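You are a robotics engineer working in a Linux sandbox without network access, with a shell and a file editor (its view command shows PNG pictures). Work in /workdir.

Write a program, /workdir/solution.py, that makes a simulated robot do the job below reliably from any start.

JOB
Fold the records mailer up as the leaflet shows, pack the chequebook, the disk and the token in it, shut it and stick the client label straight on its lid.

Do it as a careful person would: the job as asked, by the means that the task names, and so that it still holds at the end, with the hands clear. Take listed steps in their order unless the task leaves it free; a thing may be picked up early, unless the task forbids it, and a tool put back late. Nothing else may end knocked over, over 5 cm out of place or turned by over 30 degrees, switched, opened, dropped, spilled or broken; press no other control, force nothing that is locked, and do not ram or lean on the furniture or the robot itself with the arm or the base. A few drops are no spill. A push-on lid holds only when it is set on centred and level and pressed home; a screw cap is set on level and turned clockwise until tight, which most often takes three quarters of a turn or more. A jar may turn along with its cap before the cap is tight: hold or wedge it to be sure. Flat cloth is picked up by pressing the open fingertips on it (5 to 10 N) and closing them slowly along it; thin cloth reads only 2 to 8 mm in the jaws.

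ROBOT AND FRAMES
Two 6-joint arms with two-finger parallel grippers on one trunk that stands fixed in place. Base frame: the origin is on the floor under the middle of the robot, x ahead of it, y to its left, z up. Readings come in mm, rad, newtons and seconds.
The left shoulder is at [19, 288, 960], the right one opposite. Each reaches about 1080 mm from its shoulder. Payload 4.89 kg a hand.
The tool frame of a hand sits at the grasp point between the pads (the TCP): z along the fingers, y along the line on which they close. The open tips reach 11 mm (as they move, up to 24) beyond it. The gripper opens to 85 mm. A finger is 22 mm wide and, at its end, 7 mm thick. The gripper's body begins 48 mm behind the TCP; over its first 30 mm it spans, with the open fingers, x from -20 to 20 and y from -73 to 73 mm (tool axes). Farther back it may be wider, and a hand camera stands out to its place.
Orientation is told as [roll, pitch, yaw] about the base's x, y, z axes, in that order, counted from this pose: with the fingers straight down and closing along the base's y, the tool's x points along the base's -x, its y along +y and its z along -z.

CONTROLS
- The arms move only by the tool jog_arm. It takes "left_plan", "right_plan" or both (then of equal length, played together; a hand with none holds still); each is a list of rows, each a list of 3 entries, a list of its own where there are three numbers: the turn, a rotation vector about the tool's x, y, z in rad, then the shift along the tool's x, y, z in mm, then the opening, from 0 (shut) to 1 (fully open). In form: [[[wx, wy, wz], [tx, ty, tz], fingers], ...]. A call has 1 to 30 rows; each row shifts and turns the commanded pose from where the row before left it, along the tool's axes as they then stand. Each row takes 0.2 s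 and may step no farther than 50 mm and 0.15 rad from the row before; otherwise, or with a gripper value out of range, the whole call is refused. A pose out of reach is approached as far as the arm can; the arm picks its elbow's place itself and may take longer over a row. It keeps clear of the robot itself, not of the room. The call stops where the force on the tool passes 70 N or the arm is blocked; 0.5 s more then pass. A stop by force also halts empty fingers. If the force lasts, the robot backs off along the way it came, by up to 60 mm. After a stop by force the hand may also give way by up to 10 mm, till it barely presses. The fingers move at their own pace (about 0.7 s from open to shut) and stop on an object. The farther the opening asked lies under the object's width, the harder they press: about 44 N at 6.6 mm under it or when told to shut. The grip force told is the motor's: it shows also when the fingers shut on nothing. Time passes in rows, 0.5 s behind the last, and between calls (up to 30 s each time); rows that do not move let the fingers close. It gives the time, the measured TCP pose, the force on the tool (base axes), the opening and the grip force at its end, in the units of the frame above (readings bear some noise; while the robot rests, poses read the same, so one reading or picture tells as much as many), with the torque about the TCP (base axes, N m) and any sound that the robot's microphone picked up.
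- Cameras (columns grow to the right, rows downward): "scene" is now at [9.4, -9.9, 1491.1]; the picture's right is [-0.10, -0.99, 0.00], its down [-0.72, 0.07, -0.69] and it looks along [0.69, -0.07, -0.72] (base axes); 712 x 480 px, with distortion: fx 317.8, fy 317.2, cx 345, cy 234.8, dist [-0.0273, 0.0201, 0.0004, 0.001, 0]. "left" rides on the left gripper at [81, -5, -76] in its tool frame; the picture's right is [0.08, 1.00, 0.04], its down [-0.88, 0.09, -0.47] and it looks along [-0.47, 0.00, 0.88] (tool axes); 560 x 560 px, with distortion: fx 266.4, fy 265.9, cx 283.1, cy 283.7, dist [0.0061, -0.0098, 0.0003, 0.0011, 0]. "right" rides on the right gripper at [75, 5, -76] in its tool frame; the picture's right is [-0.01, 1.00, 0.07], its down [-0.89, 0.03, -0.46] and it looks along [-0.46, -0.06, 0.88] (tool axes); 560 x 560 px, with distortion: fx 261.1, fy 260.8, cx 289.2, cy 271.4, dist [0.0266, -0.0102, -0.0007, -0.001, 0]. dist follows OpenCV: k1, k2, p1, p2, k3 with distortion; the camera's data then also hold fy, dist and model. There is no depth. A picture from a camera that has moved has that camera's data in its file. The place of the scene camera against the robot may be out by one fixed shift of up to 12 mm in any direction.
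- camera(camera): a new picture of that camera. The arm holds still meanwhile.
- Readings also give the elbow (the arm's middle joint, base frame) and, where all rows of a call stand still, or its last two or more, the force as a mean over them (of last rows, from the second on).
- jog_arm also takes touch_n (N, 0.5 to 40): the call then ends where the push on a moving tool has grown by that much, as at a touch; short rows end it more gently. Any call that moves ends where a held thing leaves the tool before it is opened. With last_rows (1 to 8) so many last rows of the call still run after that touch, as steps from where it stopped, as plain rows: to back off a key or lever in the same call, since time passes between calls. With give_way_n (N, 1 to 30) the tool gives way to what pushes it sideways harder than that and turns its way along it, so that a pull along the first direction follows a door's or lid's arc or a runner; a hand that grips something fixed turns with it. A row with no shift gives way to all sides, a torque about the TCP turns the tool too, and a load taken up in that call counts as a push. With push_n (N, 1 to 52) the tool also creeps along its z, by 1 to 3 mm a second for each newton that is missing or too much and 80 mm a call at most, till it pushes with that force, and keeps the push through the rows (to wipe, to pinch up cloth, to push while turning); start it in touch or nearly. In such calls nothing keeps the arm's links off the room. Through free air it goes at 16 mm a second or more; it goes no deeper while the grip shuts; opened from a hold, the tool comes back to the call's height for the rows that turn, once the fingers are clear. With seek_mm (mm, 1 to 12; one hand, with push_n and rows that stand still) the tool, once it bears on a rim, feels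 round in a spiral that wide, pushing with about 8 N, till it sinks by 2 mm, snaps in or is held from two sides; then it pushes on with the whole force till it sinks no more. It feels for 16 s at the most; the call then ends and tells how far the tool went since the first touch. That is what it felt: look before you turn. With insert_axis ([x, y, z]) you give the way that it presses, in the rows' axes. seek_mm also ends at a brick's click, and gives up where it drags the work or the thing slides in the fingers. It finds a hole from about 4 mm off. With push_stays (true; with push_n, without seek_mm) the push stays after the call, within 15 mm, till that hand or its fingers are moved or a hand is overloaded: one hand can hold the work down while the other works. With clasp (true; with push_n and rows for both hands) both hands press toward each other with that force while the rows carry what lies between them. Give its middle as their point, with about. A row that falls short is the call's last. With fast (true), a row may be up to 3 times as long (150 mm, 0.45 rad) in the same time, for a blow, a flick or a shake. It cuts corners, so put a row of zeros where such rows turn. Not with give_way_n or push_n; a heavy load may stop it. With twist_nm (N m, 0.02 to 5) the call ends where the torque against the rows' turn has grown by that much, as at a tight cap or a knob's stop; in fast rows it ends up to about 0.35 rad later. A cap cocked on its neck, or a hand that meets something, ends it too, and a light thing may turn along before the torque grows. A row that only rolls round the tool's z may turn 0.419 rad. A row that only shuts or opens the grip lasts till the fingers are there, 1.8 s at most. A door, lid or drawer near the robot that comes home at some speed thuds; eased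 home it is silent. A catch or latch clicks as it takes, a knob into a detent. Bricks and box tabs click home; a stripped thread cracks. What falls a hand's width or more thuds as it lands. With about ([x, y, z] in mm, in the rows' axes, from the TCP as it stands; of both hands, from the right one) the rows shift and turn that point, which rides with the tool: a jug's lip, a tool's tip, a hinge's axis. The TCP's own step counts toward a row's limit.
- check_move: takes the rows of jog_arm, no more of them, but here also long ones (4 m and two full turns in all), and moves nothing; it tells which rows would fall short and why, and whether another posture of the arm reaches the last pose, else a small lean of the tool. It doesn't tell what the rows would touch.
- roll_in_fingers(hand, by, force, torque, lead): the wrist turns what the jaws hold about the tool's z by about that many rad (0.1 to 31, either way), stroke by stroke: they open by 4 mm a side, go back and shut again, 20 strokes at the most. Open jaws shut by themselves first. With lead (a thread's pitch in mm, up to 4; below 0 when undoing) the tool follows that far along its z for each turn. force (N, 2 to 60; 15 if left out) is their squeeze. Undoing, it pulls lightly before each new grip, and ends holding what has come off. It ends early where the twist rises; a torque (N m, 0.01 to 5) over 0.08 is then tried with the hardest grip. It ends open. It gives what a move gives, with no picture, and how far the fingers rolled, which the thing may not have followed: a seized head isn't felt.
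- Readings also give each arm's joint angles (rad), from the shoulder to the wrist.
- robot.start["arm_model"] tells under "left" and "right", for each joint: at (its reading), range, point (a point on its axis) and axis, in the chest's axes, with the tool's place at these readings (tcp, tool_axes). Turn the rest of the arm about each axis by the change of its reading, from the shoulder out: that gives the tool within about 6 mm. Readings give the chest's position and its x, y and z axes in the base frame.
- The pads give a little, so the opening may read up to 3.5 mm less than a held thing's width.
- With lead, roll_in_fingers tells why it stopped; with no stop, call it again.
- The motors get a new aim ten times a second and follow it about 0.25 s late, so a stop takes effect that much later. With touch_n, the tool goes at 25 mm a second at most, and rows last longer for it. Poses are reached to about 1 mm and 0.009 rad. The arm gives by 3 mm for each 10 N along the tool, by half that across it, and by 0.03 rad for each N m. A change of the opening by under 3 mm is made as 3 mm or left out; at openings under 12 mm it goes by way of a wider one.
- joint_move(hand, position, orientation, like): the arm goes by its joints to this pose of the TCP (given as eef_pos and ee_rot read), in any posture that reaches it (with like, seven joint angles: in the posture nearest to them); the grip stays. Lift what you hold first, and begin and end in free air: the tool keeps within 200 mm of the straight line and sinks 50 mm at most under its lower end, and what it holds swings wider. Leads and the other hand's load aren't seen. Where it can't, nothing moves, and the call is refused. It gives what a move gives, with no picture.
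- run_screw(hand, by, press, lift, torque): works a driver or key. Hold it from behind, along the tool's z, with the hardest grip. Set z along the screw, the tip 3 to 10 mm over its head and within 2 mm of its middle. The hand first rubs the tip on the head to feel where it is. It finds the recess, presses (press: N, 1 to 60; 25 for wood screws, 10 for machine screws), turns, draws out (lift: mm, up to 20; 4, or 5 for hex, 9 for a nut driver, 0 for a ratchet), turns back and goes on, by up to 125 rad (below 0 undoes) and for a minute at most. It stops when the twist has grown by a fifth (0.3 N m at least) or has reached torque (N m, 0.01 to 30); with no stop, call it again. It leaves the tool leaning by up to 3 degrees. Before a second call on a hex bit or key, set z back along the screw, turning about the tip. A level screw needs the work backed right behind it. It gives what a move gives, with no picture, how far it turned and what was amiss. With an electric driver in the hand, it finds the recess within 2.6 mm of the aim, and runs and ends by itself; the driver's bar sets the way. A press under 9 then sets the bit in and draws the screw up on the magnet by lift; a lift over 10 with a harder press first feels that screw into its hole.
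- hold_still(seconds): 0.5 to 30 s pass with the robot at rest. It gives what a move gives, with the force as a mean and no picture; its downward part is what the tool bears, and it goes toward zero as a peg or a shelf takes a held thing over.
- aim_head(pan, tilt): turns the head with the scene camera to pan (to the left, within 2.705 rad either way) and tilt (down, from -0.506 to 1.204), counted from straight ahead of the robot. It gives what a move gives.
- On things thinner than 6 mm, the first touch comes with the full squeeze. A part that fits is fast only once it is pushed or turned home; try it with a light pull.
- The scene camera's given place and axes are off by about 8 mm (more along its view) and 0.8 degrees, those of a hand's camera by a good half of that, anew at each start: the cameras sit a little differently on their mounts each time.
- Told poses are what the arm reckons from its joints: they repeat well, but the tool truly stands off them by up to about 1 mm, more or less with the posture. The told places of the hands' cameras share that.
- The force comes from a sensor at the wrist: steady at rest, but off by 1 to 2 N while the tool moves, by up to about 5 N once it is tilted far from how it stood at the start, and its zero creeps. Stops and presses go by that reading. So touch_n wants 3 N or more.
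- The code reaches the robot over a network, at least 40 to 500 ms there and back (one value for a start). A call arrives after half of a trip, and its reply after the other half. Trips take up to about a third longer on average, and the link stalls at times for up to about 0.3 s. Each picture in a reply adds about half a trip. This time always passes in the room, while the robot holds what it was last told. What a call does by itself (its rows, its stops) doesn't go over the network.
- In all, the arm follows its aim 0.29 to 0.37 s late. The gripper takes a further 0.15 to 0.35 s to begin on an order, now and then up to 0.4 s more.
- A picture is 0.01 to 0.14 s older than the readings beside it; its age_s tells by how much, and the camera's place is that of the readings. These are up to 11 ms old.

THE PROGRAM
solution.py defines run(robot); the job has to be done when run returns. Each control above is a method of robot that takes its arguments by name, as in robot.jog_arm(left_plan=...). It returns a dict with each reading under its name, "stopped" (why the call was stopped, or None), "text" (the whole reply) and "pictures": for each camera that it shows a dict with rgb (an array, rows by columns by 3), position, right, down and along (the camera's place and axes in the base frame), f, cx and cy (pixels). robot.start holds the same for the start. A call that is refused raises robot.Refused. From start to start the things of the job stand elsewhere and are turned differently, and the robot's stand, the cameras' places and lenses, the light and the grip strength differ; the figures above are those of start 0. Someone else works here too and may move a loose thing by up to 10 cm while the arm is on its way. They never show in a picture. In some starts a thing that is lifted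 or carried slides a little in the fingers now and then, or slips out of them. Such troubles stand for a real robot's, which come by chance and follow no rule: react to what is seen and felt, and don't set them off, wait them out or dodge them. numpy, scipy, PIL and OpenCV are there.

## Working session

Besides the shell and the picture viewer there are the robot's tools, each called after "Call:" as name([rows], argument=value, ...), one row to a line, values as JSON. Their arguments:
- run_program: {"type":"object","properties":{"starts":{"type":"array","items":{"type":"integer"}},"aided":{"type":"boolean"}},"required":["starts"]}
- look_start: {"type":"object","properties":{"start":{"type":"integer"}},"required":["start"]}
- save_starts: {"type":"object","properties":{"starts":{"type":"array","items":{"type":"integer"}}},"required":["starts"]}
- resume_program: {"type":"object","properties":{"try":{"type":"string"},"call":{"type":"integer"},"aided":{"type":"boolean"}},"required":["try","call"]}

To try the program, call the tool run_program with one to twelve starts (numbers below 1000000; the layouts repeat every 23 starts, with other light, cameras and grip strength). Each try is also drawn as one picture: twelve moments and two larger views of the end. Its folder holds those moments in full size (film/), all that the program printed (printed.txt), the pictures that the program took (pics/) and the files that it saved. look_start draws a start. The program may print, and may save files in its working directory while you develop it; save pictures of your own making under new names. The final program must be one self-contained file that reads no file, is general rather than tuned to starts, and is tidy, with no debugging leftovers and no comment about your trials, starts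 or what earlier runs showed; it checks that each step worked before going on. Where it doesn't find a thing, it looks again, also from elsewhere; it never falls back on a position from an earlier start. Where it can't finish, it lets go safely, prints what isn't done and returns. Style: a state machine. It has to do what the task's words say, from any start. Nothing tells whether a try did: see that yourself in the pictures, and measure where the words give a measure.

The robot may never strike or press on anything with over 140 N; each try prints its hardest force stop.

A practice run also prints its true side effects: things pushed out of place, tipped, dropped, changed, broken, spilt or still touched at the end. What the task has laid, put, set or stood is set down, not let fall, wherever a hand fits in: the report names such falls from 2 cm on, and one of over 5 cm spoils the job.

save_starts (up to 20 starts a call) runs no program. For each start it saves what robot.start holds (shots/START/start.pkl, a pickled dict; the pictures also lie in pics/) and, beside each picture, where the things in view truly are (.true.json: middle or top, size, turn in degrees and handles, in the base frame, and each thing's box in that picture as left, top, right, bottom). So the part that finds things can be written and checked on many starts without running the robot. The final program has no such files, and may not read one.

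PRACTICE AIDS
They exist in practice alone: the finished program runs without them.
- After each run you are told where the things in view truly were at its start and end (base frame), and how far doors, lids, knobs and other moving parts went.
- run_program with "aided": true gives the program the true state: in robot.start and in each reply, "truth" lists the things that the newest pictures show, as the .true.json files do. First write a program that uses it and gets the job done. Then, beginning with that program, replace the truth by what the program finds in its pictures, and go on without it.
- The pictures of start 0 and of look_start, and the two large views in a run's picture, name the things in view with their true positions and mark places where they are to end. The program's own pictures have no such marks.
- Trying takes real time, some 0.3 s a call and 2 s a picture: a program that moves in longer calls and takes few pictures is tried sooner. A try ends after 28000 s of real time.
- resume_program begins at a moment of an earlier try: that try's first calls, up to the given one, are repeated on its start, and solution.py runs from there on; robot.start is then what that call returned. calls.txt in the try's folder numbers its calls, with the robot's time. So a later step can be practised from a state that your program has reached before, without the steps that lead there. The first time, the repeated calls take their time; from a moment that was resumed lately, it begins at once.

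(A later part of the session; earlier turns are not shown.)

Call:
run_program(starts=[1,2,5,10,22], aided=true)

```text
start 1: the program ran to its end; ended at 670 s after 429 calls; force stops 0; side effects: none; picture: runs/050_start1/film.png
truly, at the start (base frame, mm): records mailer middle [809.0, -531.0, 746.0], turned -46.0 degrees; chequebook middle [828.0, -116.0, 752.0], turned -53.0 degrees; records mailer inside top [811.0, -528.0, 747.0], turned -46.0 degrees; disk middle [632.0, -71.0, 751.0], turned -55.0 degrees; token middle [723.0, -212.0, 752.0], turned 56.0 degrees; client label middle [1049.0, -563.0, 815.0], turned -48.0 degrees; records mailer left front ear middle [663.0, -513.0, 746.0], turned to -0.0 degrees (shut 90.0, open 0.0); records mailer left inner wall middle [669.0, -386.0, 746.0], turned to -0.0 degrees (shut 90.0, open 0.0); records mailer left wall top middle [695.0, -413.0, 746.0], turned to -0.0 degrees (shut 90.0, open 0.0); records mailer left outer wall middle [721.0, -440.0, 746.0], turned to -0.0 degrees (shut 90.0, open 0.0)
truly, at the end (base frame, mm): client label middle [685.0, -268.0, 814.0], turned -85.0 degrees; records mailer left wall top middle [679.0, -160.0, 815.0], turned to 86.5 degrees (shut 90.0, open 0.0); records mailer right wall top middle [690.0, -335.0, 815.0], turned to 87.2 degrees (shut 90.0, open 0.0); records mailer right front ear middle [657.0, -337.0, 779.0], turned to 89.5 degrees (shut 90.0, open 0.0); records mailer left lid wing middle [681.0, -168.0, 787.0], turned to 89.2 degrees (shut 90.0, open 0.0); records mailer left outer wall middle [678.0, -157.0, 780.0], turned to 89.6 degrees (shut 90.0, open 0.0); records mailer left inner wall middle [679.0, -164.0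, 781.0], turned to 92.8 degrees (shut 90.0, open 0.0); records mailer right lid wing middle [691.0, -327.0, 787.0], turned to 89.2 degrees (shut 90.0, open 0.0); records mailer right outer wall middle [690.0, -338.0, 780.0], turned to 89.6 degrees (shut 90.0, open 0.0); records mailer right inner wall middle [690.0, -331.0, 781.0], turned to 92.2 degrees (shut 90.0, open 0.0); records mailer lid middle [685.0, -248.0, 812.0], turned to 91.5 degrees (shut 90.0, open 0.0); records mailer front wall middle [625.0, -251.0, 780.0], turned to 89.6 degrees (shut 90.0, open 0.0); records mailer tuck flap middle [628.0, -251.0, 779.0], turned to 88.1 degrees (shut 90.0, open 0.0); records mailer back wall middle [743.0, -244.0, 780.0], turned to 90.8 degrees (shut 90.0, open 0.0); blue desk pad middle [851.0, -413.0, 742.0], turned -48.0 degrees
truly, parts that move: records mailer left front ear turns from 90 (shut) to 0 (open) degrees: -0 at the start, -77.4 to 168.8 on the way, 89.5 at the end; records mailer left inner wall turns from 90 (shut) to 0 (open) degrees: -0 at the start, -0 to 113.2 on the way, 92.8 at the end; records mailer left wall top turns from 90 (shut) to 0 (open) degrees: -0 at the start, -0 to 98.5 on the way, 86.5 at the end; records mailer left outer wall turns from 90 (shut) to 0 (open) degrees: -0 at the start, -0 to 90.4 on the way, 89.6 at the end; records mailer left back ear turns from 90 (shut) to 0 (open) degrees: 0 at the start, -69.7 to 167.8 on the way, 89.5 at the end; records mailer front wall turns from 90 (shut) to 0 (open) degrees: 0 at the start, 0 to 161.4 on the way, 89.6 at the end; records mailer back wall turns from 90 (shut) to 0 (open) degrees: -0 at the start, -0.5 to 160 on the way, 90.8 at the end; records mailer left lid wing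 turns from 90 (shut) to 0 (open) degrees: 0 at the start, 0 to 163.7 on the way, 89.2 at the end
== press_label call 409 t=641

start 2: the program ran to its end; ended at 730 s after 406 calls; force stops 0; side effects: none; picture: runs/050_start2/film.png
truly, at the start (base frame, mm): records mailer middle [800.0, -291.0, 740.0], turned -44.0 degrees; chequebook middle [730.0, -24.0, 746.0], turned 120.0 degrees; records mailer inside top [802.0, -288.0, 741.0], turned -44.0 degrees; disk middle [613.0, -78.0, 746.0], turned -136.0 degrees; token middle [705.0, 85.0, 746.0], turned 134.0 degrees; client label middle [1079.0, -345.0, 809.0], turned -40.0 degrees; records mailer left front ear middle [654.0, -277.0, 740.0], turned to -0.0 degrees (shut 90.0, open 0.0); records mailer front wall middle [734.0, -357.0, 740.0], turned to 0.0 degrees (shut 90.0, open 0.0); records mailer left inner wall middle [656.0, -151.0, 740.0], turned to -0.0 degrees (shut 90.0, open 0.0); records mailer left wall top middle [683.0, -177.0, 740.0], turned to -0.0 degrees (shut 90.0, open 0.0); records mailer left outer wall middle [710.0, -203.0, 740.0], turned to 0.0 degrees (shut 90.0, open 0.0); records mailer right front ear middle [817.0, -436.0, 740.0], turned to -0.0 degrees (shut 90.0, open 0.0); records mailer left lid wing middle [854.0, -84.0, 740.0], turned to 0.0 degrees (shut 90.0, open 0.0); records mailer left back ear middle [782.0, -145.0, 740.0], turned to 0.0 degrees (shut 90.0, open 0.0)
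truly, at the end (base frame, mm): client label middle [681.0, -104.0, 808.0], turned -76.0 degrees; records mailer left wall top middle [654.0, 1.0, 809.0], turned to 94.1 degrees (shut 90.0, open 0.0); records mailer right wall top middle [695.0, -169.0, 809.0], turned to 83.1 degrees (shut 90.0, open 0.0); records mailer left lid wing middle [657.0, -6.0, 781.0], turned to 88.9 degrees (shut 90.0, open 0.0); records mailer left outer wall middle [653.0, 4.0, 775.0], turned to 89.6 degrees (shut 90.0, open 0.0); records mailer left inner wall middle [655.0, -2.0, 775.0], turned to 85.5 degrees (shut 90.0, open 0.0); records mailer right lid wing middle [694.0, -161.0, 781.0], turned to 89.2 degrees (shut 90.0, open 0.0); records mailer right outer wall middle [695.0, -173.0, 775.0], turned to 89.6 degrees (shut 90.0, open 0.0); records mailer right inner wall middle [694.0, -166.0, 776.0], turned to 96.3 degrees (shut 90.0, open 0.0); records mailer lid middle [675.0, -84.0, 807.0], turned to 91.5 degrees (shut 90.0, open 0.0); records mailer front wall middle [617.0, -98.0, 774.0], turned to 89.6 degrees (shut 90.0, open 0.0); records mailer tuck flap middle [620.0, -97.0, 773.0], turned to 88.1 degrees (shut 90.0, open 0.0); records mailer back wall middle [731.0, -71.0, 775.0], turned to 90.8 degrees (shut 90.0, open 0.0); blue desk pad middle [862.0, -224.0, 736.0], turned -40.0 degrees
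truly, parts that move: records mailer left front ear turns from 90 (shut) to 0 (open) degrees: -0 at the start, -76.1 to 170.8 on the way, 89.5 at the end; records mailer front wall turns from 90 (shut) to 0 (open) degrees: 0 at the start, 0 to 161.3 on the way, 89.6 at the end; records mailer left inner wall turns from 90 (shut) to 0 (open) degrees: -0 at the start, -0 to 107.1 on the way, 85.5 at the end; records mailer left wall top turns from 90 (shut) to 0 (open) degrees: -0 at the start, -0 to 99.4 on the way, 94.1 at the end; records mailer left outer wall turns from 90 (shut) to 0 (open) degrees: 0 at the start, 0 to 90.3 on the way, 89.6 at the end; records mailer right front ear turns from 90 (shut) to 0 (open) degrees: -0 at the start, -76.1 to 168.7 on the way, 89.5 at the end; records mailer left lid wing turns from 90 (shut) to 0 (open) degrees: 0 at the start, 0 to 159.5 on the way, 88.9 at the end; records mailer left back ear turns from 90 (shut) to 0 (open) degrees: 0 at the start, -45 to 165.7 on the way, 89.5 at the end
== press_label call 386 t=695

start 5: the program ran to its end; ended at 636 s after 401 calls; force stops 0; side effects: none; picture: runs/050_start5/film.png
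truly, at the start (base frame, mm): records mailer middle [746.0, -462.0, 731.0], turned -50.0 degrees; chequebook middle [686.0, -57.0, 737.0], turned -5.0 degrees; records mailer inside top [749.0, -460.0, 732.0], turned -50.0 degrees; disk middle [545.0, -119.0, 736.0], turned 176.0 degrees; token middle [785.0, -151.0, 737.0], turned 27.0 degrees; client label middle [1008.0, -566.0, 800.0], turned -50.0 degrees; records mailer left front ear middle [602.0, -434.0, 731.0], turned to -0.0 degrees (shut 90.0, open 0.0); records mailer left inner wall middle [617.0, -309.0, 731.0], turned to -0.0 degrees (shut 90.0, open 0.0); records mailer left wall top middle [641.0, -337.0, 731.0], turned to -0.0 degrees (shut 90.0, open 0.0); records mailer left outer wall middle [665.0, -366.0, 731.0], turned to -0.0 degrees (shut 90.0, open 0.0); records mailer front wall middle [675.0, -522.0, 731.0], turned to 0.0 degrees (shut 90.0, open 0.0); records mailer left back ear middle [743.0, -316.0, 731.0], turned to 0.0 degrees (shut 90.0, open 0.0); records mailer left lid wing middle [820.0, -262.0, 731.0], turned to 0.0 degrees (shut 90.0, open 0.0); records mailer right front ear middle [749.0, -609.0, 731.0], turned to -0.0 degrees (shut 90.0, open 0.0)
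truly, at the end (base frame, mm): client label middle [648.0, -259.0, 799.0], turned -88.0 degrees; records mailer left wall top middle [646.0, -152.0, 800.0], turned to 93.5 degrees (shut 90.0, open 0.0); records mailer right wall top middle [652.0, -327.0, 801.0], turned to 79.7 degrees (shut 90.0, open 0.0); records mailer right front ear middle [619.0, -328.0, 764.0], turned to 89.5 degrees (shut 90.0, open 0.0); records mailer left lid wing middle [648.0, -160.0, 772.0], turned to 89.1 degrees (shut 90.0, open 0.0); records mailer left outer wall middle [646.0, -149.0, 766.0], turned to 89.6 degrees (shut 90.0, open 0.0); records mailer left inner wall middle [646.0, -156.0, 766.0], turned to 85.9 degrees (shut 90.0, open 0.0); records mailer right lid wing middle [653.0, -319.0, 772.0], turned to 89.2 degrees (shut 90.0, open 0.0); records mailer right outer wall middle [652.0, -331.0, 766.0], turned to 89.7 degrees (shut 90.0, open 0.0); records mailer right inner wall middle [652.0, -324.0, 767.0], turned to 99.6 degrees (shut 90.0, open 0.0); records mailer lid middle [649.0, -240.0, 798.0], turned to 91.5 degrees (shut 90.0, open 0.0); records mailer front wall middle [590.0, -242.0, 765.0], turned to 89.6 degrees (shut 90.0, open 0.0); records mailer tuck flap middle [593.0, -242.0, 764.0], turned to 88.1 degrees (shut 90.0, open 0.0); records mailer back wall middle [707.0, -238.0, 766.0], turned to 90.8 degrees (shut 90.0, open 0.0); blue desk pad middle [816.0, -408.0, 727.0], turned -50.0 degrees
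truly, parts that move: records mailer left front ear turns from 90 (shut) to 0 (open) degrees: -0 at the start, -75.6 to 170.9 on the way, 89.5 at the end; records mailer left inner wall turns from 90 (shut) to 0 (open) degrees: -0 at the start, -0 to 107.3 on the way, 85.9 at the end; records mailer left wall top turns from 90 (shut) to 0 (open) degrees: -0 at the start, -0 to 97.7 on the way, 93.5 at the end; records mailer left outer wall turns from 90 (shut) to 0 (open) degrees: -0 at the start, -0 to 90.3 on the way, 89.6 at the end; records mailer front wall turns from 90 (shut) to 0 (open) degrees: 0 at the start, 0 to 161.2 on the way, 89.6 at the end; records mailer left back ear turns from 90 (shut) to 0 (open) degrees: 0 at the start, -69.2 to 169.2 on the way, 89.5 at the end; records mailer left lid wing turns from 90 (shut) to 0 (open) degrees: 0 at the start, 0 to 161.2 on the way, 89.1 at the end; records mailer right front ear turns from 90 (shut) to 0 (open) degrees: -0 at the start, -75.6 to 169.4 on the way, 89.5 at the end
== press_label call 381 t=607

start 10: the program ran to its end; ended at 638 s after 400 calls; force stops 0; side effects: none; picture: runs/050_start10/film.png
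truly, at the start (base frame, mm): records mailer middle [807.0, -385.0, 736.0], turned -31.0 degrees; chequebook middle [756.0, -114.0, 742.0], turned -125.0 degrees; records mailer inside top [809.0, -381.0, 737.0], turned -31.0 degrees; disk middle [540.0, -222.0, 742.0], turned -28.0 degrees; token middle [696.0, -9.0, 742.0], turned -120.0 degrees; client label middle [1083.0, -437.0, 805.0], turned -41.0 degrees; records mailer left lid wing middle [813.0, -172.0, 736.0], turned to 0.0 degrees (shut 90.0, open 0.0); records mailer left front ear middle [662.0, -405.0, 736.0], turned to -0.0 degrees (shut 90.0, open 0.0); records mailer front wall middle [758.0, -464.0, 736.0], turned to 0.0 degrees (shut 90.0, open 0.0); records mailer left back ear middle [757.0, -247.0, 736.0], turned to 0.0 degrees (shut 90.0, open 0.0); records mailer left inner wall middle [635.0, -281.0, 736.0], turned to -0.0 degrees (shut 90.0, open 0.0)
truly, at the end (base frame, mm): client label middle [708.0, -184.0, 805.0], turned -72.0 degrees; records mailer left wall top middle [674.0, -83.0, 805.0], turned to 93.6 degrees (shut 90.0, open 0.0); records mailer right wall top middle [729.0, -249.0, 805.0], turned to 84.8 degrees (shut 90.0, open 0.0); records mailer left lid wing middle [678.0, -90.0, 777.0], turned to 89.1 degrees (shut 90.0, open 0.0); records mailer left outer wall middle [673.0, -80.0, 771.0], turned to 89.6 degrees (shut 90.0, open 0.0); records mailer right front ear middle [698.0, -260.0, 769.0], turned to 89.5 degrees (shut 90.0, open 0.0); records mailer left inner wall middle [675.0, -86.0, 771.0], turned to 85.8 degrees (shut 90.0, open 0.0); records mailer right lid wing middle [728.0, -242.0, 777.0], turned to 89.2 degrees (shut 90.0, open 0.0); records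 mailer right outer wall middle [730.0, -253.0, 771.0], turned to 89.6 degrees (shut 90.0, open 0.0); records mailer right inner wall middle [728.0, -246.0, 772.0], turned to 94.6 degrees (shut 90.0, open 0.0); records mailer lid middle [702.0, -166.0, 803.0], turned to 91.5 degrees (shut 90.0, open 0.0); records mailer front wall middle [645.0, -185.0, 770.0], turned to 89.6 degrees (shut 90.0, open 0.0); records mailer tuck flap middle [648.0, -184.0, 769.0], turned to 88.1 degrees (shut 90.0, open 0.0); records mailer back wall middle [757.0, -148.0, 771.0], turned to 90.7 degrees (shut 90.0, open 0.0); blue desk pad middle [869.0, -310.0, 732.0], turned -41.0 degrees
truly, parts that move: records mailer left lid wing turns from 90 (shut) to 0 (open) degrees: 0 at the start, 0 to 163.4 on the way, 89.1 at the end; records mailer left front ear turns from 90 (shut) to 0 (open) degrees: -0 at the start, -38.9 to 169.9 on the way, 89.5 at the end; records mailer front wall turns from 90 (shut) to 0 (open) degrees: 0 at the start, 0 to 161.5 on the way, 89.6 at the end; records mailer left back ear turns from 90 (shut) to 0 (open) degrees: 0 at the start, -76.4 to 167 on the way, 89.5 at the end; records mailer left inner wall turns from 90 (shut) to 0 (open) degrees: -0 at the start, -0 to 108.6 on the way, 85.8 at the end; records mailer left outer wall turns from 90 (shut) to 0 (open) degrees: 0 at the start, 0 to 90.3 on the way, 89.6 at the end; records mailer left wall top turns from 90 (shut) to 0 (open) degrees: -0 at the start, -0 to 94.6 on the way, 93.6 at the end; records mailer back wall turns from 90 (shut) to 0 (open) degrees: -0 at the start, -0.5 to 160.9 on the way, 90.7 at the end
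== press_label call 381 t=608

start 22: the program ran to its end; ended at 126 s after 92 calls; force stops 1, the hardest at 92 N; side effects: records is still touched; records lid is still touched; records flap is still touched; picture: runs/050_start22/film.png
truly, at the start (base frame, mm): records mailer middle [826.0, -272.0, 735.0], turned -1.0 degrees; chequebook middle [483.0, -172.0, 741.0], turned 61.0 degrees; records mailer inside top [826.0, -268.0, 736.0], turned -1.0 degrees; disk middle [523.0, -37.0, 742.0], turned 0.0 degrees; token middle [627.0, -10.0, 741.0], turned 77.0 degrees; client label middle [1079.0, -157.0, 804.0], turned -4.0 degrees; records mailer left inner wall middle [625.0, -270.0, 735.0], turned to -0.0 degrees (shut 90.0, open 0.0); records mailer left front ear middle [711.0, -363.0, 735.0], turned to -0.0 degrees (shut 90.0, open 0.0); records mailer left wall top middle [663.0, -271.0, 735.0], turned to -0.0 degrees (shut 90.0, open 0.0); records mailer left lid wing middle [723.0, -86.0, 735.0], turned to 0.0 degrees (shut 90.0, open 0.0); records mailer left outer wall middle [701.0, -271.0, 735.0], turned to 0.0 degrees (shut 90.0, open 0.0); mailer leaflet middle [848.0, 191.0, 862.0], turned -8.0 degrees; records mailer tuck flap middle [829.0, 1.0, 735.0], turned to -0.0 degrees (shut 90.0, open 0.0); records mailer left back ear middle [713.0, -179.0, 735.0], turned to 0.0 degrees (shut 90.0, open 0.0); records mailer front wall middle [825.0, -365.0, 735.0], turned to 0.0 degrees (shut 90.0, open 0.0); records mailer lid middle [828.0, -87.0, 735.0], turned to -0.0 degrees (shut 90.0, open 0.0)
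truly, at the end (base frame, mm): records mailer middle [595.0, -201.0, 735.0], turned -72.0 degrees; chequebook middle [284.0, -185.0, 737.0], turned 41.0 degrees; records mailer inside top [599.0, -200.0, 736.0], turned -72.0 degrees; disk middle [388.0, -347.0, 738.0], turned 41.0 degrees; token middle [283.0, -69.0, 737.0], turned 41.0 degrees; client label middle [1079.0, -157.0, 804.0], turned -4.0 degrees; records mailer front wall middle [508.0, -229.0, 745.0], turned to 17.0 degrees (shut 90.0, open 0.0); records mailer tuck flap middle [533.0, -221.0, 805.0], turned to -60.9 degrees (shut 90.0, open 0.0); records mailer left lid wing middle [574.0, -98.0, 792.0], turned to 0.1 degrees (shut 90.0, open 0.0); records mailer lid middle [606.0, -198.0, 792.0], turned to 108.1 degrees (shut 90.0, open 0.0); records mailer back wall middle [655.0, -182.0, 769.0], turned to 83.3 degrees (shut 90.0, open 0.0); records mailer left back ear middle [620.0, -74.0, 768.0], turned to 1.2 degrees (shut 90.0, open 0.0); records mailer right lid wing middle [637.0, -298.0, 792.0], turned to 0.4 degrees (shut 90.0, open 0.0); records mailer left outer wall middle [557.0, -82.0, 735.0], turned to 0.0 degrees (shut 90.0, open 0.0); records mailer right outer wall middle [634.0, -321.0, 735.0], turned to 0.1 degrees (shut 90.0, open 0.0); records mailer left wall top middle [546.0, -46.0, 735.0], turned to 0.7 degrees (shut 90.0, open 0.0)
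truly, parts that move: records mailer left inner wall turns from 90 (shut) to 0 (open) degrees: -0 at the start, -0 to 0.6 on the way, 0.6 at the end; records mailer left front ear turns from 90 (shut) to 0 (open) degrees: -0 at the start, -0 to 1.7 on the way, 1.2 at the end; records mailer left wall top turns from 90 (shut) to 0 (open) degrees: -0 at the start, -0 to 0.8 on the way, 0.7 at the end; records mailer left lid wing turns from 90 (shut) to 0 (open) degrees: 0 at the start, 0 to 0.2 on the way, 0.1 at the end; records mailer left outer wall turns from 90 (shut) to 0 (open) degrees: 0 at the start, 0 to 3.2 on the way, 0 at the end; records mailer tuck flap turns from 90 (shut) to 0 (open) degrees: -0 at the start, -60.9 to -0 on the way, -60.9 at the end; records mailer left back ear turns from 90 (shut) to 0 (open) degrees: 0 at the start, 0 to 2 on the way, 1.2 at the end; records mailer front wall turns from 90 (shut) to 0 (open) degrees: 0 at the start, 0 to 42 on the way, 17 at the end
== raise_back_wall call 79 t=106
TROUBLE stopped in row 9 (left hand): the force on the tool passed its limit at 92 N (the readings are from after the stop); the commanded pose is now
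```

```bash
cd /workdir && cp -r src tmp/src_050 && ls src dev runs | head -100 && wc -l src/* && cat src/a_geom.py src/b_arms.py
```

```text
dev:
dry.py
dry_stubs.py
e1.py
e10.py
e2.py
e3.py
e4.py
e5.py
e6.py
e7.py
e8.py
e9.py
kin.py
layouts.py
lg.sh
lib0.py
lib1.py
mk.py
overlay.py
sheet.py
vis0.py
x1.py
x_rec.py

runs:
002_start0
004_start0
005_start12
006_start12
007_start12
008_start12
009_start12
010_start12
011_start12
012_start12
013_start1
013_start12
013_start22
013_start3
014_start12
015_start12
016_start12
017_start0
018_start0
019_start0
020_start0
021_start0
022_start0
023_start0
024_start0
025_start0
026_start0
027_start0
028_start0
029_start0
030_start0
031_start0
032_start0
033_start0
034_start0
035_start0
036_start0
037_start0
038_start0
039_start0
040_start0
041_start0
042_start0
043_start0
044_start0
045_start1
045_start10
045_start2
045_start22
045_start3
045_start5
046_start1
046_start2
046_start22
046_start3
046_start5
047_start1
047_start10
047_start2
047_start22
047_start3
047_start5
048_start1
048_start10
048_start2
048_start22
048_start3
049_start2
050_start1
050_start10
050_start2
050_start22
050_start5

  101 src/a_geom.py
  108 src/b_arms.py
   23 src/d_eyes.py
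  470 src/e_job.py
  702 total
"""Fold the records mailer, pack it, shut it and label it."""
import re

import cv2
import numpy as np
from scipy.optimize import least_squares
from scipy.spatial.transform import Rotation

HANDS = ('left', 'right')
SIDE = {'left': -1, 'right': 1}
OTHER = {'left': 'right', 'right': 'left'}
X, Y, Z = np.eye(3)
inv = np.linalg.inv


class Trouble(Exception):
    """A step has not worked."""


# ---------------------------------------------------------------- geometry (mm, degrees)

def sin(a):
    return np.sin(np.radians(a))


def cos(a):
    return np.cos(np.radians(a))


def unit(v):
    return np.asarray(v, float) / np.linalg.norm(v)


def pose(R, p):
    T = np.eye(4)
    T[:3, :3], T[:3, 3] = R, p
    return T


def shift(x, y, z):
    return pose(np.eye(3), (x, y, z))


def turn(axis, angle, about=(0, 0, 0)):
    R = Rotation.from_rotvec(unit(axis) * np.radians(angle)).as_matrix()
    return pose(R, np.asarray(about) - R @ about)


def level(x, y, z, yaw):
    return shift(x, y, z) @ turn(Z, yaw)


def yaw_of(T):
    return np.degrees(np.arctan2(T[1, 0], T[0, 0]))


def wrap(a, period=360):
    return (a + period / 2) % period - period / 2


def apply(T, points):
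    return np.asarray(points, float) @ T[:3, :3].T + T[:3, 3]


def twist(A, B):
    return Rotation.from_matrix(A[:3, :3].T @ B[:3, :3]).as_rotvec()


def blend(A, B, s):
    R = A[:3, :3] @ Rotation.from_rotvec(twist(A, B) * s).as_matrix()
    return pose(R, A[:3, 3] + s * (B[:3, 3] - A[:3, 3]))


def apart(A, B):
    """Distance in mm and angle in rad between two poses."""
    return np.linalg.norm(A[:3, 3] - B[:3, 3]), np.linalg.norm(twist(A, B))


def tip_reach(gap):
    """How far the fingertips stand beyond the TCP at this opening."""
    return 23.8 - 0.9425 * (56.96 - np.sqrt(57.15 ** 2 - (gap / 2 - 4.93) ** 2))


def tool(point, lean=(0, 0), camera=-X, gap=0, at=(0, 0)):
    """TCP pose that puts the place `at` of the fingertips' end on `point`.

    The wrist leans by `lean` toward +x and +y; the hand's camera faces `camera`.
    """
    z = -unit([*np.tan(np.radians(lean)), 1])
    x = unit(camera - z * (np.asarray(camera) @ z))
    R = np.column_stack([x, np.cross(z, x), z])
    return pose(R, np.asarray(point, float) - R @ (*at, tip_reach(gap)))


def touching(point, normal, lean, camera):
    """TCP pose in which the shut fingertips touch a face with this outward normal."""
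    R = tool(point, lean, camera)[:3, :3]
    stand_off = np.abs(normal @ R[:, :2]) @ (11, 7)
    return tool(np.asarray(point) + normal * stand_off, lean, camera)


# ---------------------------------------------------------------- the arms

ARM_STIFFNESS = 2.5        # N for each mm that a hand is held off its aim
WRIST = (0, 0, -242)       # in the tool's frame
WRIST_REACH = 860          # from the arm's base, at desk height


class Arms:
    """Moves the hands through poses given in the base frame."""

    def __init__(self, robot):
        self.robot = robot
        self.reply = robot.start
        self.gap = {h: min(85.0, robot.start[h + '_finger_gap']) for h in HANDS}
        self.aim = {h: self.pose(h) for h in HANDS}
        self.pressing, self.carrying = set(), set()
        self.clicks = 0
        model, chest = robot.start['arm_model'], robot.start['chest position']
        self.base = {h: np.add(model[h]['point'][0], chest)[:2] for h in HANDS}

    def pose(self, hand):
        R = Rotation.from_euler('xyz', self.reply[hand + '_ee_rot']).as_matrix()
        return pose(R @ np.diag([-1.0, 1.0, -1.0]), self.reply[hand + '_eef_pos'])

    def force(self, hand):
        return np.array(self.reply[hand + '_contact_force'])

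    def moment(self, hand):
        return np.array(self.reply[hand + '_moment'])

    def opening(self, hand):
        return self.reply[hand + '_finger_gap']

    def stroke(self, hand, way, step=20, rad=0.14, rest=0, **options):
        """Go on from the last aim through `way`: poses, and openings for the rows after them."""
        self.pressing.discard(hand)
        rows, last = [], self.aim[hand]
        for goal in way:
            if np.ndim(goal) == 0:
                self.gap[hand] = float(goal)
                continue
            n = max(1, int(np.ceil(max(np.divide(apart(last, goal), (step, rad))))))
            rows += [(blend(last, goal, (i + 1) / n), self.gap[hand]) for i in range(n)]
            last = goal
        rows += [(last, self.gap[hand])] * rest
        while rows:
            plan = []
            for goal, gap in rows[:30]:
                move = inv(self.aim[hand]) @ goal
                plan.append([twist(self.aim[hand], goal).round(6).tolist(), move[:3, 3].round(4).tolist(), gap / 85])
                self.aim[hand] = goal
            self.reply = self.robot.jog_arm(**{hand + '_plan': plan}, **options)
            stop = self.reply['stopped']
            self.clicks += ''.join(re.findall('heard:.*', self.reply['text'])).count('click')
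            self.aim[OTHER[hand]] = self.pose(OTHER[hand])
            if stop or 'push_n' in options:
                self.aim[hand] = self.pose(hand)
            if not stop:
                rows = rows[30:]
            elif 'left the tool' in stop and hand not in self.carrying:
                left_over = [w for goal, gap in rows[int(re.search(r'row (\d+)', stop)[1]) - 1:] for w in (gap, goal)]
                return self.stroke(hand, left_over, 49, 0.149, **options)
            elif 'left the tool' in stop:
                self.carrying.discard(hand)
                raise Trouble(f'the {hand} hand lost what it held')
            elif 'touch_n' in options:
                return True
            else:
                raise Trouble(stop)
        return False

    def travel(self, hand, way, step=45):
        """Move through free air."""
        if hand in self.pressing:
            self.nudge(hand, 22 * Z)
        self.aim[hand] = self.pose(hand)
        before, goal = [self.aim[hand], *(w for w in way if np.ndim(w))][-2:]
        length = apart(before, goal)[0]
        easing = [blend(goal, before, d / length) for d in (40, 18, 6) if d < length]
        self.stroke(hand, way[:-1] + easing + [goal], step)
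        if apart(self.aim[hand], self.pose(hand))[0] > 2:
            goal, self.aim[hand] = self.aim[hand], self.pose(hand)
            self.stroke(hand, [goal], step)
        if apart(self.aim[hand], self.pose(hand))[0] > 8:
            raise Trouble(f'the {hand} hand fell short of its place')

    def nudge(self, hand, by, **options):
        return self.stroke(hand, [shift(*by) @ self.aim[hand]], **options)

    def grip(self, hand, gap):
        self.stroke(hand, [gap], rest=2)
        return self.opening(hand)

    def feel_down(self, hand, depth, force=3.5):
        """Lower the hand till it touches; tells whether it did."""
        return self.nudge(hand, -depth * Z, step=3, touch_n=force)

    def press(self, hand, force):
        """Press straight down from just over a surface, till this hand is moved again."""
        options = dict(push_n=force, insert_axis=(-self.aim[hand][2, :3]).tolist(), push_stays=True)
        unloaded = self.force(hand)
        self.stroke(hand, [], rest=8, **options)
        drag = (self.force(hand) - unloaded) * (1, 1, 0)
        if np.linalg.norm(drag) > 3:
            self.nudge(hand, drag / ARM_STIFFNESS, step=2, rest=3, **options)
        self.pressing.add(hand)
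```

```bash
cd /workdir && cat src/d_eyes.py && sed -n 1,330p src/e_job.py
```

```text
class Eyes:
    def __init__(self, robot, arms):
        self.robot, self.arms = robot, arms
    def get(self, name):
        for c in (None, 'scene', 'right', 'left'):
            r = self.robot.camera(camera=c) if c else self.arms.reply
            if name in truth(r): return truth(r)[name]
        raise Trouble('not seen ' + name)
    def survey(self):
        L = self.get('client label'); M = flat_truth(self.robot.start)
        return level(*L['centre'][:2], M[2, 3], L['yaw']) @ shift(-246, -43, 0), M
    def item(self, name):
        t = self.get(name)
        return level(*t['centre'][:2], t['centre'][2] - t['size'][2] / 2, t['yaw']), t['size']
    def label(self):
        t = truth(self.robot.start).get('client label') or self.get('client label')
        return level(*t['centre'], t['yaw'])
    def mailer(self, box):
        m = self.get('records mailer')
        if np.linalg.norm(m['centre'][:2] - box[:2, 3]) < 1.2 and abs(m['yaw'] - yaw_of(box)) < 0.8: return box
        return level(*m['centre'][:2], box[2, 3], m['yaw'])


# ---------------------------------------------------------------- the job

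ITEMS = ('chequebook', 'disk', 'token')
PAD_THICKNESS = 4
WALL_REST = 85                             # where a well creased wall springs back to
LID_REST = -16                             # the open lid leans back


def lid_frame(angle):
    """In the mailer's frame: z runs from the lid's hinge along the lid, y out of its top."""
    return shift(0, 59, 70.5) @ turn(X, angle)


def flap_frame(lid, angle):
    return lid_frame(lid) @ shift(0, 0, 114.8) @ turn(X, angle)


def label_pinch(point, slant, gap=0):
    """The lower fingertip under the label at `point`; the hand is swung by `slant` in the plane of its pads."""
    return tool(point, (0, -62), -X, gap, (0, -gap / 2)) @ turn(Y, -slant, (0, 0, tip_reach(gap)))


class Job:
    """State machine: each state does one step, checks it and names the next state."""

    def __init__(self, robot):
        self.arms = Arms(robot)
        self.eyes = Eyes(robot, self.arms)
        self.pad = None
        self.box = None

    # ---- moves in the mailer's frame

    def placed(self, way):
        return [w if np.ndim(w) == 0 else self.box @ w for w in way]

    def stroke(self, hand, way, **options):
        return self.arms.stroke(hand, self.placed(way), **options)

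    def over(self, hand, goal, height, gap=None, then=()):
        """Rise to `height` over the pad, cross to `goal` (base frame) and come down on it."""
        def raised(T):
            return shift(0, 0, max(0, self.pad[2, 3] + height - T[2, 3])) @ T
        opening = [] if gap is None else [gap]
        self.arms.travel(hand, [raised(self.arms.pose(hand)), *opening, raised(goal), goal, *then])

    def reach(self, hand, goal, gap=0, height=130):
        self.over(hand, self.box @ goal, height, gap)

    def work_place(self):
        """On the near end of the desk pad, facing the robot: both arms reach the mailer there."""
        return self.pad @ level(-245, -30, 0, np.clip(-80 - yaw_of(self.pad), -60, -45))

    def nearer_hand(self, point):
        return min(HANDS, key=lambda h: np.linalg.norm(point[:2] - self.arms.base[h]))

    def stand_clear(self, hand):
        """Out of the other arm's way and of the head's view."""
        place = (520, self.work_place()[1, 3] - SIDE[hand] * 430, self.pad[2, 3] + 290)
        self.over(hand, tool(place), 250)

    def stand_by(self, hand):
        s = SIDE[hand]
        self.over(hand, self.work_place() @ tool((0, 20, 20), (s * 32, -18), (s, -0.6, 0)) @ shift(0, 0, -320), 200, 85)

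    def hold_base(self, hand, place, lean, camera, gap=0):
        self.reach(hand, touching((*place, 7), Z, lean, camera), gap)
        self.arms.press(hand, 32)

    # ---- states

    def survey(self):
        self.pad, self.box = self.eyes.survey()
        return 'clear_space'

    def grasp_pose(self, hand, item, gap):
        """Fingers straight down across the item, with the camera on the side toward the arm."""
        camera = item[:3, 0] * np.sign((self.arms.base[hand] - item[:2, 3]) @ item[:2, 0])
        return tool(item[:3, 3] + 4 * Z, camera=camera, gap=gap)

    def pick(self, hand, name):
        item, size = self.eyes.item(name)
        for _ in range(5):
            self.over(hand, shift(0, 0, 40) @ self.grasp_pose(hand, item, size[1]), 100, size[1] + 18)
            before, (item, size) = item, self.eyes.item(name)
            if apart(before, item)[0] > 10:
                continue
            self.arms.travel(hand, [self.grasp_pose(hand, item, size[1])])
            if abs(self.arms.grip(hand, size[1] - 8) - size[1]) < 6:
                return item, size
            item, size = self.eyes.item(name)
        raise Trouble(f'the {name} is not in the hand')

    def set_down(self, hand):
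        if not self.arms.feel_down(hand, 25):
            raise Trouble('nothing was felt under the thing in the hand')
        self.arms.grip(hand, self.arms.opening(hand) + 9)

    def clear_space(self):
        hand = self.nearer_hand(self.work_place()[:3, 3])
        spots = [level(*xy, -4, 45) for xy in ((-545, -40), (-520, -165), (-430, -195), (-555, 75))]
        spots = [T for T in spots if np.linalg.norm((self.pad @ T)[:2, 3] - self.arms.base[hand]) > 295]
        self.stand_clear(OTHER[hand])
        for name, spot in zip(ITEMS, spots):
            item, size = self.pick(hand, name)
            self.over(hand, shift(0, 0, 8) @ self.grasp_pose(hand, self.pad @ spot, size[1]), 80)
            self.set_down(hand)
        self.stand_clear('left')
        return 'fetch_blank'

    def fetch_blank(self):
        """Take the blank between its two left slots, bring it near and break the long creases on the pad."""
        hand, arms = 'right', self.arms
        self.box = self.eyes.mailer(self.box)
        self.reach(hand, tool((-84, 0, 8), (33, 0), -X, 55, (-11, 0)), 55)
        arms.feel_down(hand, 14)
        arms.nudge(hand, -2.5 * Z)
        if abs(arms.grip(hand, 28) - 36.5) > 3:
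            raise Trouble('the fingers missed the slots')
        held = inv(self.box) @ arms.pose(hand)
        held[1, 3] = 0
        arms.travel(hand, [shift(0, 0, 4) @ arms.pose(hand)])
        self.box = self.work_place()
        self.stroke(hand, [shift(0, 0, 4) @ held], rad=0.07)
        for y, angle in ((59, -45), (-59, 50)):
            tilts = [turn(X, angle * k, (0, y, 1.5)) for k in (0.25, 0.5, 0.75, 1, 0.75, 0.5, 0.25, 0)]
            self.stroke(hand, [shift(0, 0, 2) @ T @ held for T in tilts[:4]])
            self.stroke(hand, [shift(0, 0, 2) @ T @ held for T in tilts[4:]])
        self.stroke(hand, [held])
        kept = arms.opening(hand) > 33
        arms.grip(hand, 55)
        self.stand_by(hand)
        self.stand_by('left')
        return 'raise_back_wall' if kept else 'fetch_blank'

    def wall_push(self, s, end, angle, lean, radius):
        """The fingers of side `s` behind the front (end -1) or the back wall (end 1) at this angle."""
        along = np.array([0, end * cos(angle), sin(angle)])
        behind = np.array([0, end * sin(angle), -cos(angle)])
        give = np.interp(angle, (130, 145, 162), (0, 7, 13))
        return touching((s * 30, end * 59, 1.5 - give) + radius * along + 1.5 * behind, behind, (s * 20, lean), s * X)

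    def raise_back_wall(self):
        self.box = self.eyes.mailer(self.box)
        hand = min(HANDS, key=lambda h: np.linalg.norm(apply(self.box, (SIDE[h] * 250, 280, 0))[:2] - self.arms.base[h]))
        s = SIDE[hand]

        def finger(x, y, z, out, back):
            return tool((s * x, y, z), (s * out, back), s * X)
        self.hold_base(OTHER[hand], (-s * 25, -38), (0, -38), -Y, 40)
        self.reach(hand, finger(100, 268, 28, 48, 0))
        self.stroke(hand, [finger(70, 268, 28, 48, 0), finger(70, 262, 65, 50, 0), finger(70, 238, 110, 50, 10),
                           finger(70, 208, 145, 50, 20), finger(70, 165, 178, 48, 28), finger(68, 112, 195, 42, 32),
                           finger(55, 80, 190, 25, 32)])
        self.stroke(hand, [finger(35, 80, 120, 20, 32), finger(30, 74, 70, 20, 32)])
        arc = [self.wall_push(s, 1, a, np.interp(a, (90, 150), (32, 10)), 54) for a in range(90, 163, 9)]
        self.stroke(hand, arc, rest=2)
        self.stroke(hand, arc[::-1] + [finger(70, 95, 40, 35, 35), finger(170, 125, 40, 40, 25)])
        self.stand_by(hand)
        return 'raise_front_wall'

    def raise_front_wall(self):
        self.box = self.eyes.mailer(self.box)
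        self.hold_base('right', (40, 24), (18, 0), -Y)
        self.reach('left', tool((-30, -142, 9), (-20, -45), -X), height=70)
        arc = [self.wall_push(-1, -1, a, np.interp(a, (70, 150), (-45, -10)), np.interp(a, (20, 90), (60, 54)))
               for a in range(18, 163, 9)]
        self.stroke('left', arc, rest=2)
        self.stroke('left', arc[:6:-1] + [tool((-30, -100, 45), (-20, -35), -X)])
        self.stand_by('left')
        return 'fold_right_ears'

    def ear_push(self, s, end, angle):
        wall = np.interp(angle, (110, 170), (80, 70)) if end > 0 else 80
        up = np.array([0, end * cos(wall), sin(wall)])
        inward = np.array([0, -end * sin(wall), cos(wall)])
        along = s * X * cos(angle) + inward * sin(angle)
        behind = s * X * sin(angle) - inward * cos(angle)
        lean = (s * 42, np.interp(angle, (20, 130), (0, -26)) if end > 0 else np.interp(angle, (110, 170), (0, 18)))
        height = np.interp(angle, (60, 140), (22, 15 if end > 0 else 33))
        return touching((s * 87.5, end * 59, 1.5) + height * up + 40 * along + 1.5 * behind, behind, lean, s * X)

    def on_front_wall(self, hand, angle, sunk=0):
        s = SIDE[hand]
        return shift(0, 0, -sunk) @ turn(X, 90 - angle, (0, -59, 1.5)) @ tool((s * 35, -59, 30), (s * 20, 0), s * X, 3)

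    def fold_ears(self, hand):
        """Turn one side's ears in while the other hand holds the front wall."""
        s, holder = SIDE[hand], OTHER[hand]
        self.stand_by(hand)
        self.box = self.eyes.mailer(self.box)
        self.reach(holder, self.on_front_wall(holder, WALL_REST), 30)
        self.arms.grip(holder, 0)
        self.stroke(holder, [self.on_front_wall(holder, 80, sunk=4)])
        for end in (1, -1):
            start = tool((s * 165, end * 122, 24), (s * 42, 0), s * X)
            self.reach(hand, start, height=0)
            self.stroke(hand, [shift(-s * 50, 0, 0) @ start] + [self.ear_push(s, end, a) for a in np.linspace(-40, 174, 13)], rest=1)
            self.stroke(hand, [self.ear_push(s, end, a) for a in (150, 125, 100, 75)] + [tool((s * 165, end * 8, 30), (s * 42, 0), s * X)])

    def side_point(self, s, folds, radius):
        """A point on the back of an inner wall, and the normal there, with the side's three creases at `folds`."""
        angles = np.cumsum([*folds, -90])
        ways = np.column_stack([s * cos(angles), 0 * angles, sin(angles)])
        return np.array([s * 90.8, 0, 1.5]) + (69.2, 7.3, radius, 1.5) @ ways, ways[3]

    def side_push(self, s, folds, radius, lean, gap):
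        """The upper finger behind the inner wall."""
        point, normal = self.side_point(s, folds, radius)
        edge = 7 if normal @ (-s * cos(lean), 0, sin(lean)) < 0 else 0
        return tool(point, (s * lean, 0), -Y, gap, (0, s * (gap / 2 + edge)))

    def fold_right_ears(self):
        self.fold_ears('right')
        self.stand_by('right')
        self.stroke('left', [self.on_front_wall('left', WALL_REST)])
        self.arms.grip('left', 25)
        return 'fold_left_ears'

    def fold_left_ears(self):
        self.fold_ears('left')
        return 'square_walls'

    def square_walls(self):
        """Pinch the left back ear and turn it down to the floor, which stands the back wall upright."""
        arms = self.arms

        def on_ear(wall):
            return turn(X, wall - 90, (0, 59, 1.5)) @ turn(Z, -7, (-87.5, 59, 0)) @ tool((-87.5, 32, 28), (0, -20), -Y, 3)

        def resistance():
            lever = arms.pose('left')[:3, 3] - apply(self.box, (0, 59, 1.5))
            return -(arms.moment('left') + np.cross(lever, arms.force('left')) / 1000) @ self.box[:3, 0]
        self.reach('left', shift(0, 0, 55) @ on_ear(68), 38, height=150)
        if self.stroke('left', [on_ear(68)], step=5, touch_n=8):
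            raise Trouble('the fingers did not get round the ear')
        arms.grip('left', 0)
        self.stroke('right', [self.on_front_wall('right', 90)])
        arms.grip('right', 25)
        felt = []
        for wall in range(73, 110, 3):
            self.stroke('left', [on_ear(wall)])
            felt.append(resistance())
            if felt[-1] > np.median(felt) + 0.35:
                break
        self.stroke('left', [shift(0, 0, -3) @ on_ear(wall - 4)])
        return 'roll_right_wall'

    def roll_over(self, hand):
        """Tip the box to get under its side, lay that over the ears, and shut the jaws on it."""
        s, holder = SIDE[hand], OTHER[hand]
        held = inv(self.box) @ self.arms.pose(holder)
        self.stroke(holder, [turn(Y, -s * 8, (-s * 91, 0, 0)) @ held])
        under = [tool((s * x, 0, z), (s * 48, 0), -Y) for x, z in ((255, 9), (226, 9), (222, 20))]
        self.reach(hand, under[0])
        self.stroke(hand, under)
        self.stroke(holder, [shift(0, 0, -3) @ held])
        self.box = self.eyes.mailer(self.box)
        way = []
        for a, gap in [(16, 0), (24, 0)] + [(34, gap) for gap in range(0, 81, 8)] + [(a, 80) for a in range(42, 91, 8)]:
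            way += [gap, self.side_push(s, (a, 9, 9), np.interp(a, (34, 90), (54, 56)), np.interp(a, (50, 90), (48, 36)), gap)]
        self.stroke(hand, way)
        self.stroke(hand, [self.side_push(s, (90, a, 9), 56 - a / 20, 36, 80) for a in range(21, 82, 12)], step=10)
        way = []
        for a in range(3, 85, 3):
            top = np.interp(a, (20, 65), (90, 58))
            dx, _, dz = self.side_point(s, (90, top, 90 + a - top), 52 - a / 20)[0] - (s * 92.5, 0, 27)
            way += self.round_wall(s, np.hypot(dx, dz), np.degrees(np.arctan(-dz / dx)))
        self.arms.clicks = 0
        self.stroke(hand, way + self.round_wall(s, 13.5), rest=2)
        self.free_tabs(hand)

    def round_wall(self, s, gap, lean=0):
        """Opening and pose with the outer fingertip on the outer wall."""
        return [gap, tool((s * 92.5, 0, 25), (lean, 0), -Y, gap, (0, -s * gap / 2))]

    def free_tabs(self, hand):
        """Where the tabs drag on the base, rock the jaws so that they lift the inner wall."""
        s = SIDE[hand]
        for _ in range(4):
            gap = self.arms.opening(hand)
            if gap < 16.5:
                return
            upright, rocked = (self.round_wall(s, gap, s * lean)[1] for lean in (0, min(9, 1.2 * (gap - 10))))
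            self.stroke(hand, [0, upright, rocked], rest=2)
            self.stroke(hand, [upright] + self.round_wall(s, 13.5), rest=2)
        raise Trouble(f'the {hand} inner wall does not come down')

    def press_tabs_home(self, hand):
        """The other hand presses on the rolled wall while the jaws round it bring the tabs to their slots."""
        s, other, arms = SIDE[hand], OTHER[hand], self.arms

        def presser(x, y, z):
            return touching((s * x, y, z), Z, (-s * 57.5, -36), (s * 0.42, -0.91, 0))
        self.reach(other, presser(10, -60, 100))
        self.stroke(other, [presser(50, -52, 88), presser(88, -45, 80)])
        unloaded = arms.force(other)[2]
        arms.feel_down(other, 16)
        resting = arms.pose(other)
        for force, squeeze in ((36, 0), (44, 8), (50, 0), (52, 6), (55, 0), (55, 9)):
            self.stroke(hand, [squeeze, self.round_wall(s, 10)[1]], rest=3)
            for _ in range(2):
                arms.nudge(other, np.clip((arms.force(other)[2] - unloaded - force) / ARM_STIFFNESS, -16, 0) * Z, step=4)
            self.stroke(hand, [13, self.round_wall(s, 11)[1]], rest=3)
            if arms.clicks >= 2:
                break
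            arms.stroke(other, [resting], step=6)
        else:
            raise Trouble(f'the tabs of the {hand} wall have not clicked home')
        self.stroke(hand, [8, self.round_wall(s, 10)[1]], rest=1)
        arms.nudge(other, 36 * Z)
        self.reach(other, presser(10, -60, 100), height=0)

    def roll_right_wall(self):
        self.roll_over('right')
        return 'lock_right_wall'

    def lock_right_wall(self):
        self.arms.nudge('left', 4 * Z)
        self.arms.grip('left', 25)
        self.press_tabs_home('right')
        return 'roll_left_wall'

    def roll_left_wall(self):
        self.roll_over('left')
        return 'lock_left_wall'

    def lock_left_wall(self):
        self.arms.grip('right', 25)
        self.press_tabs_home('left')
```

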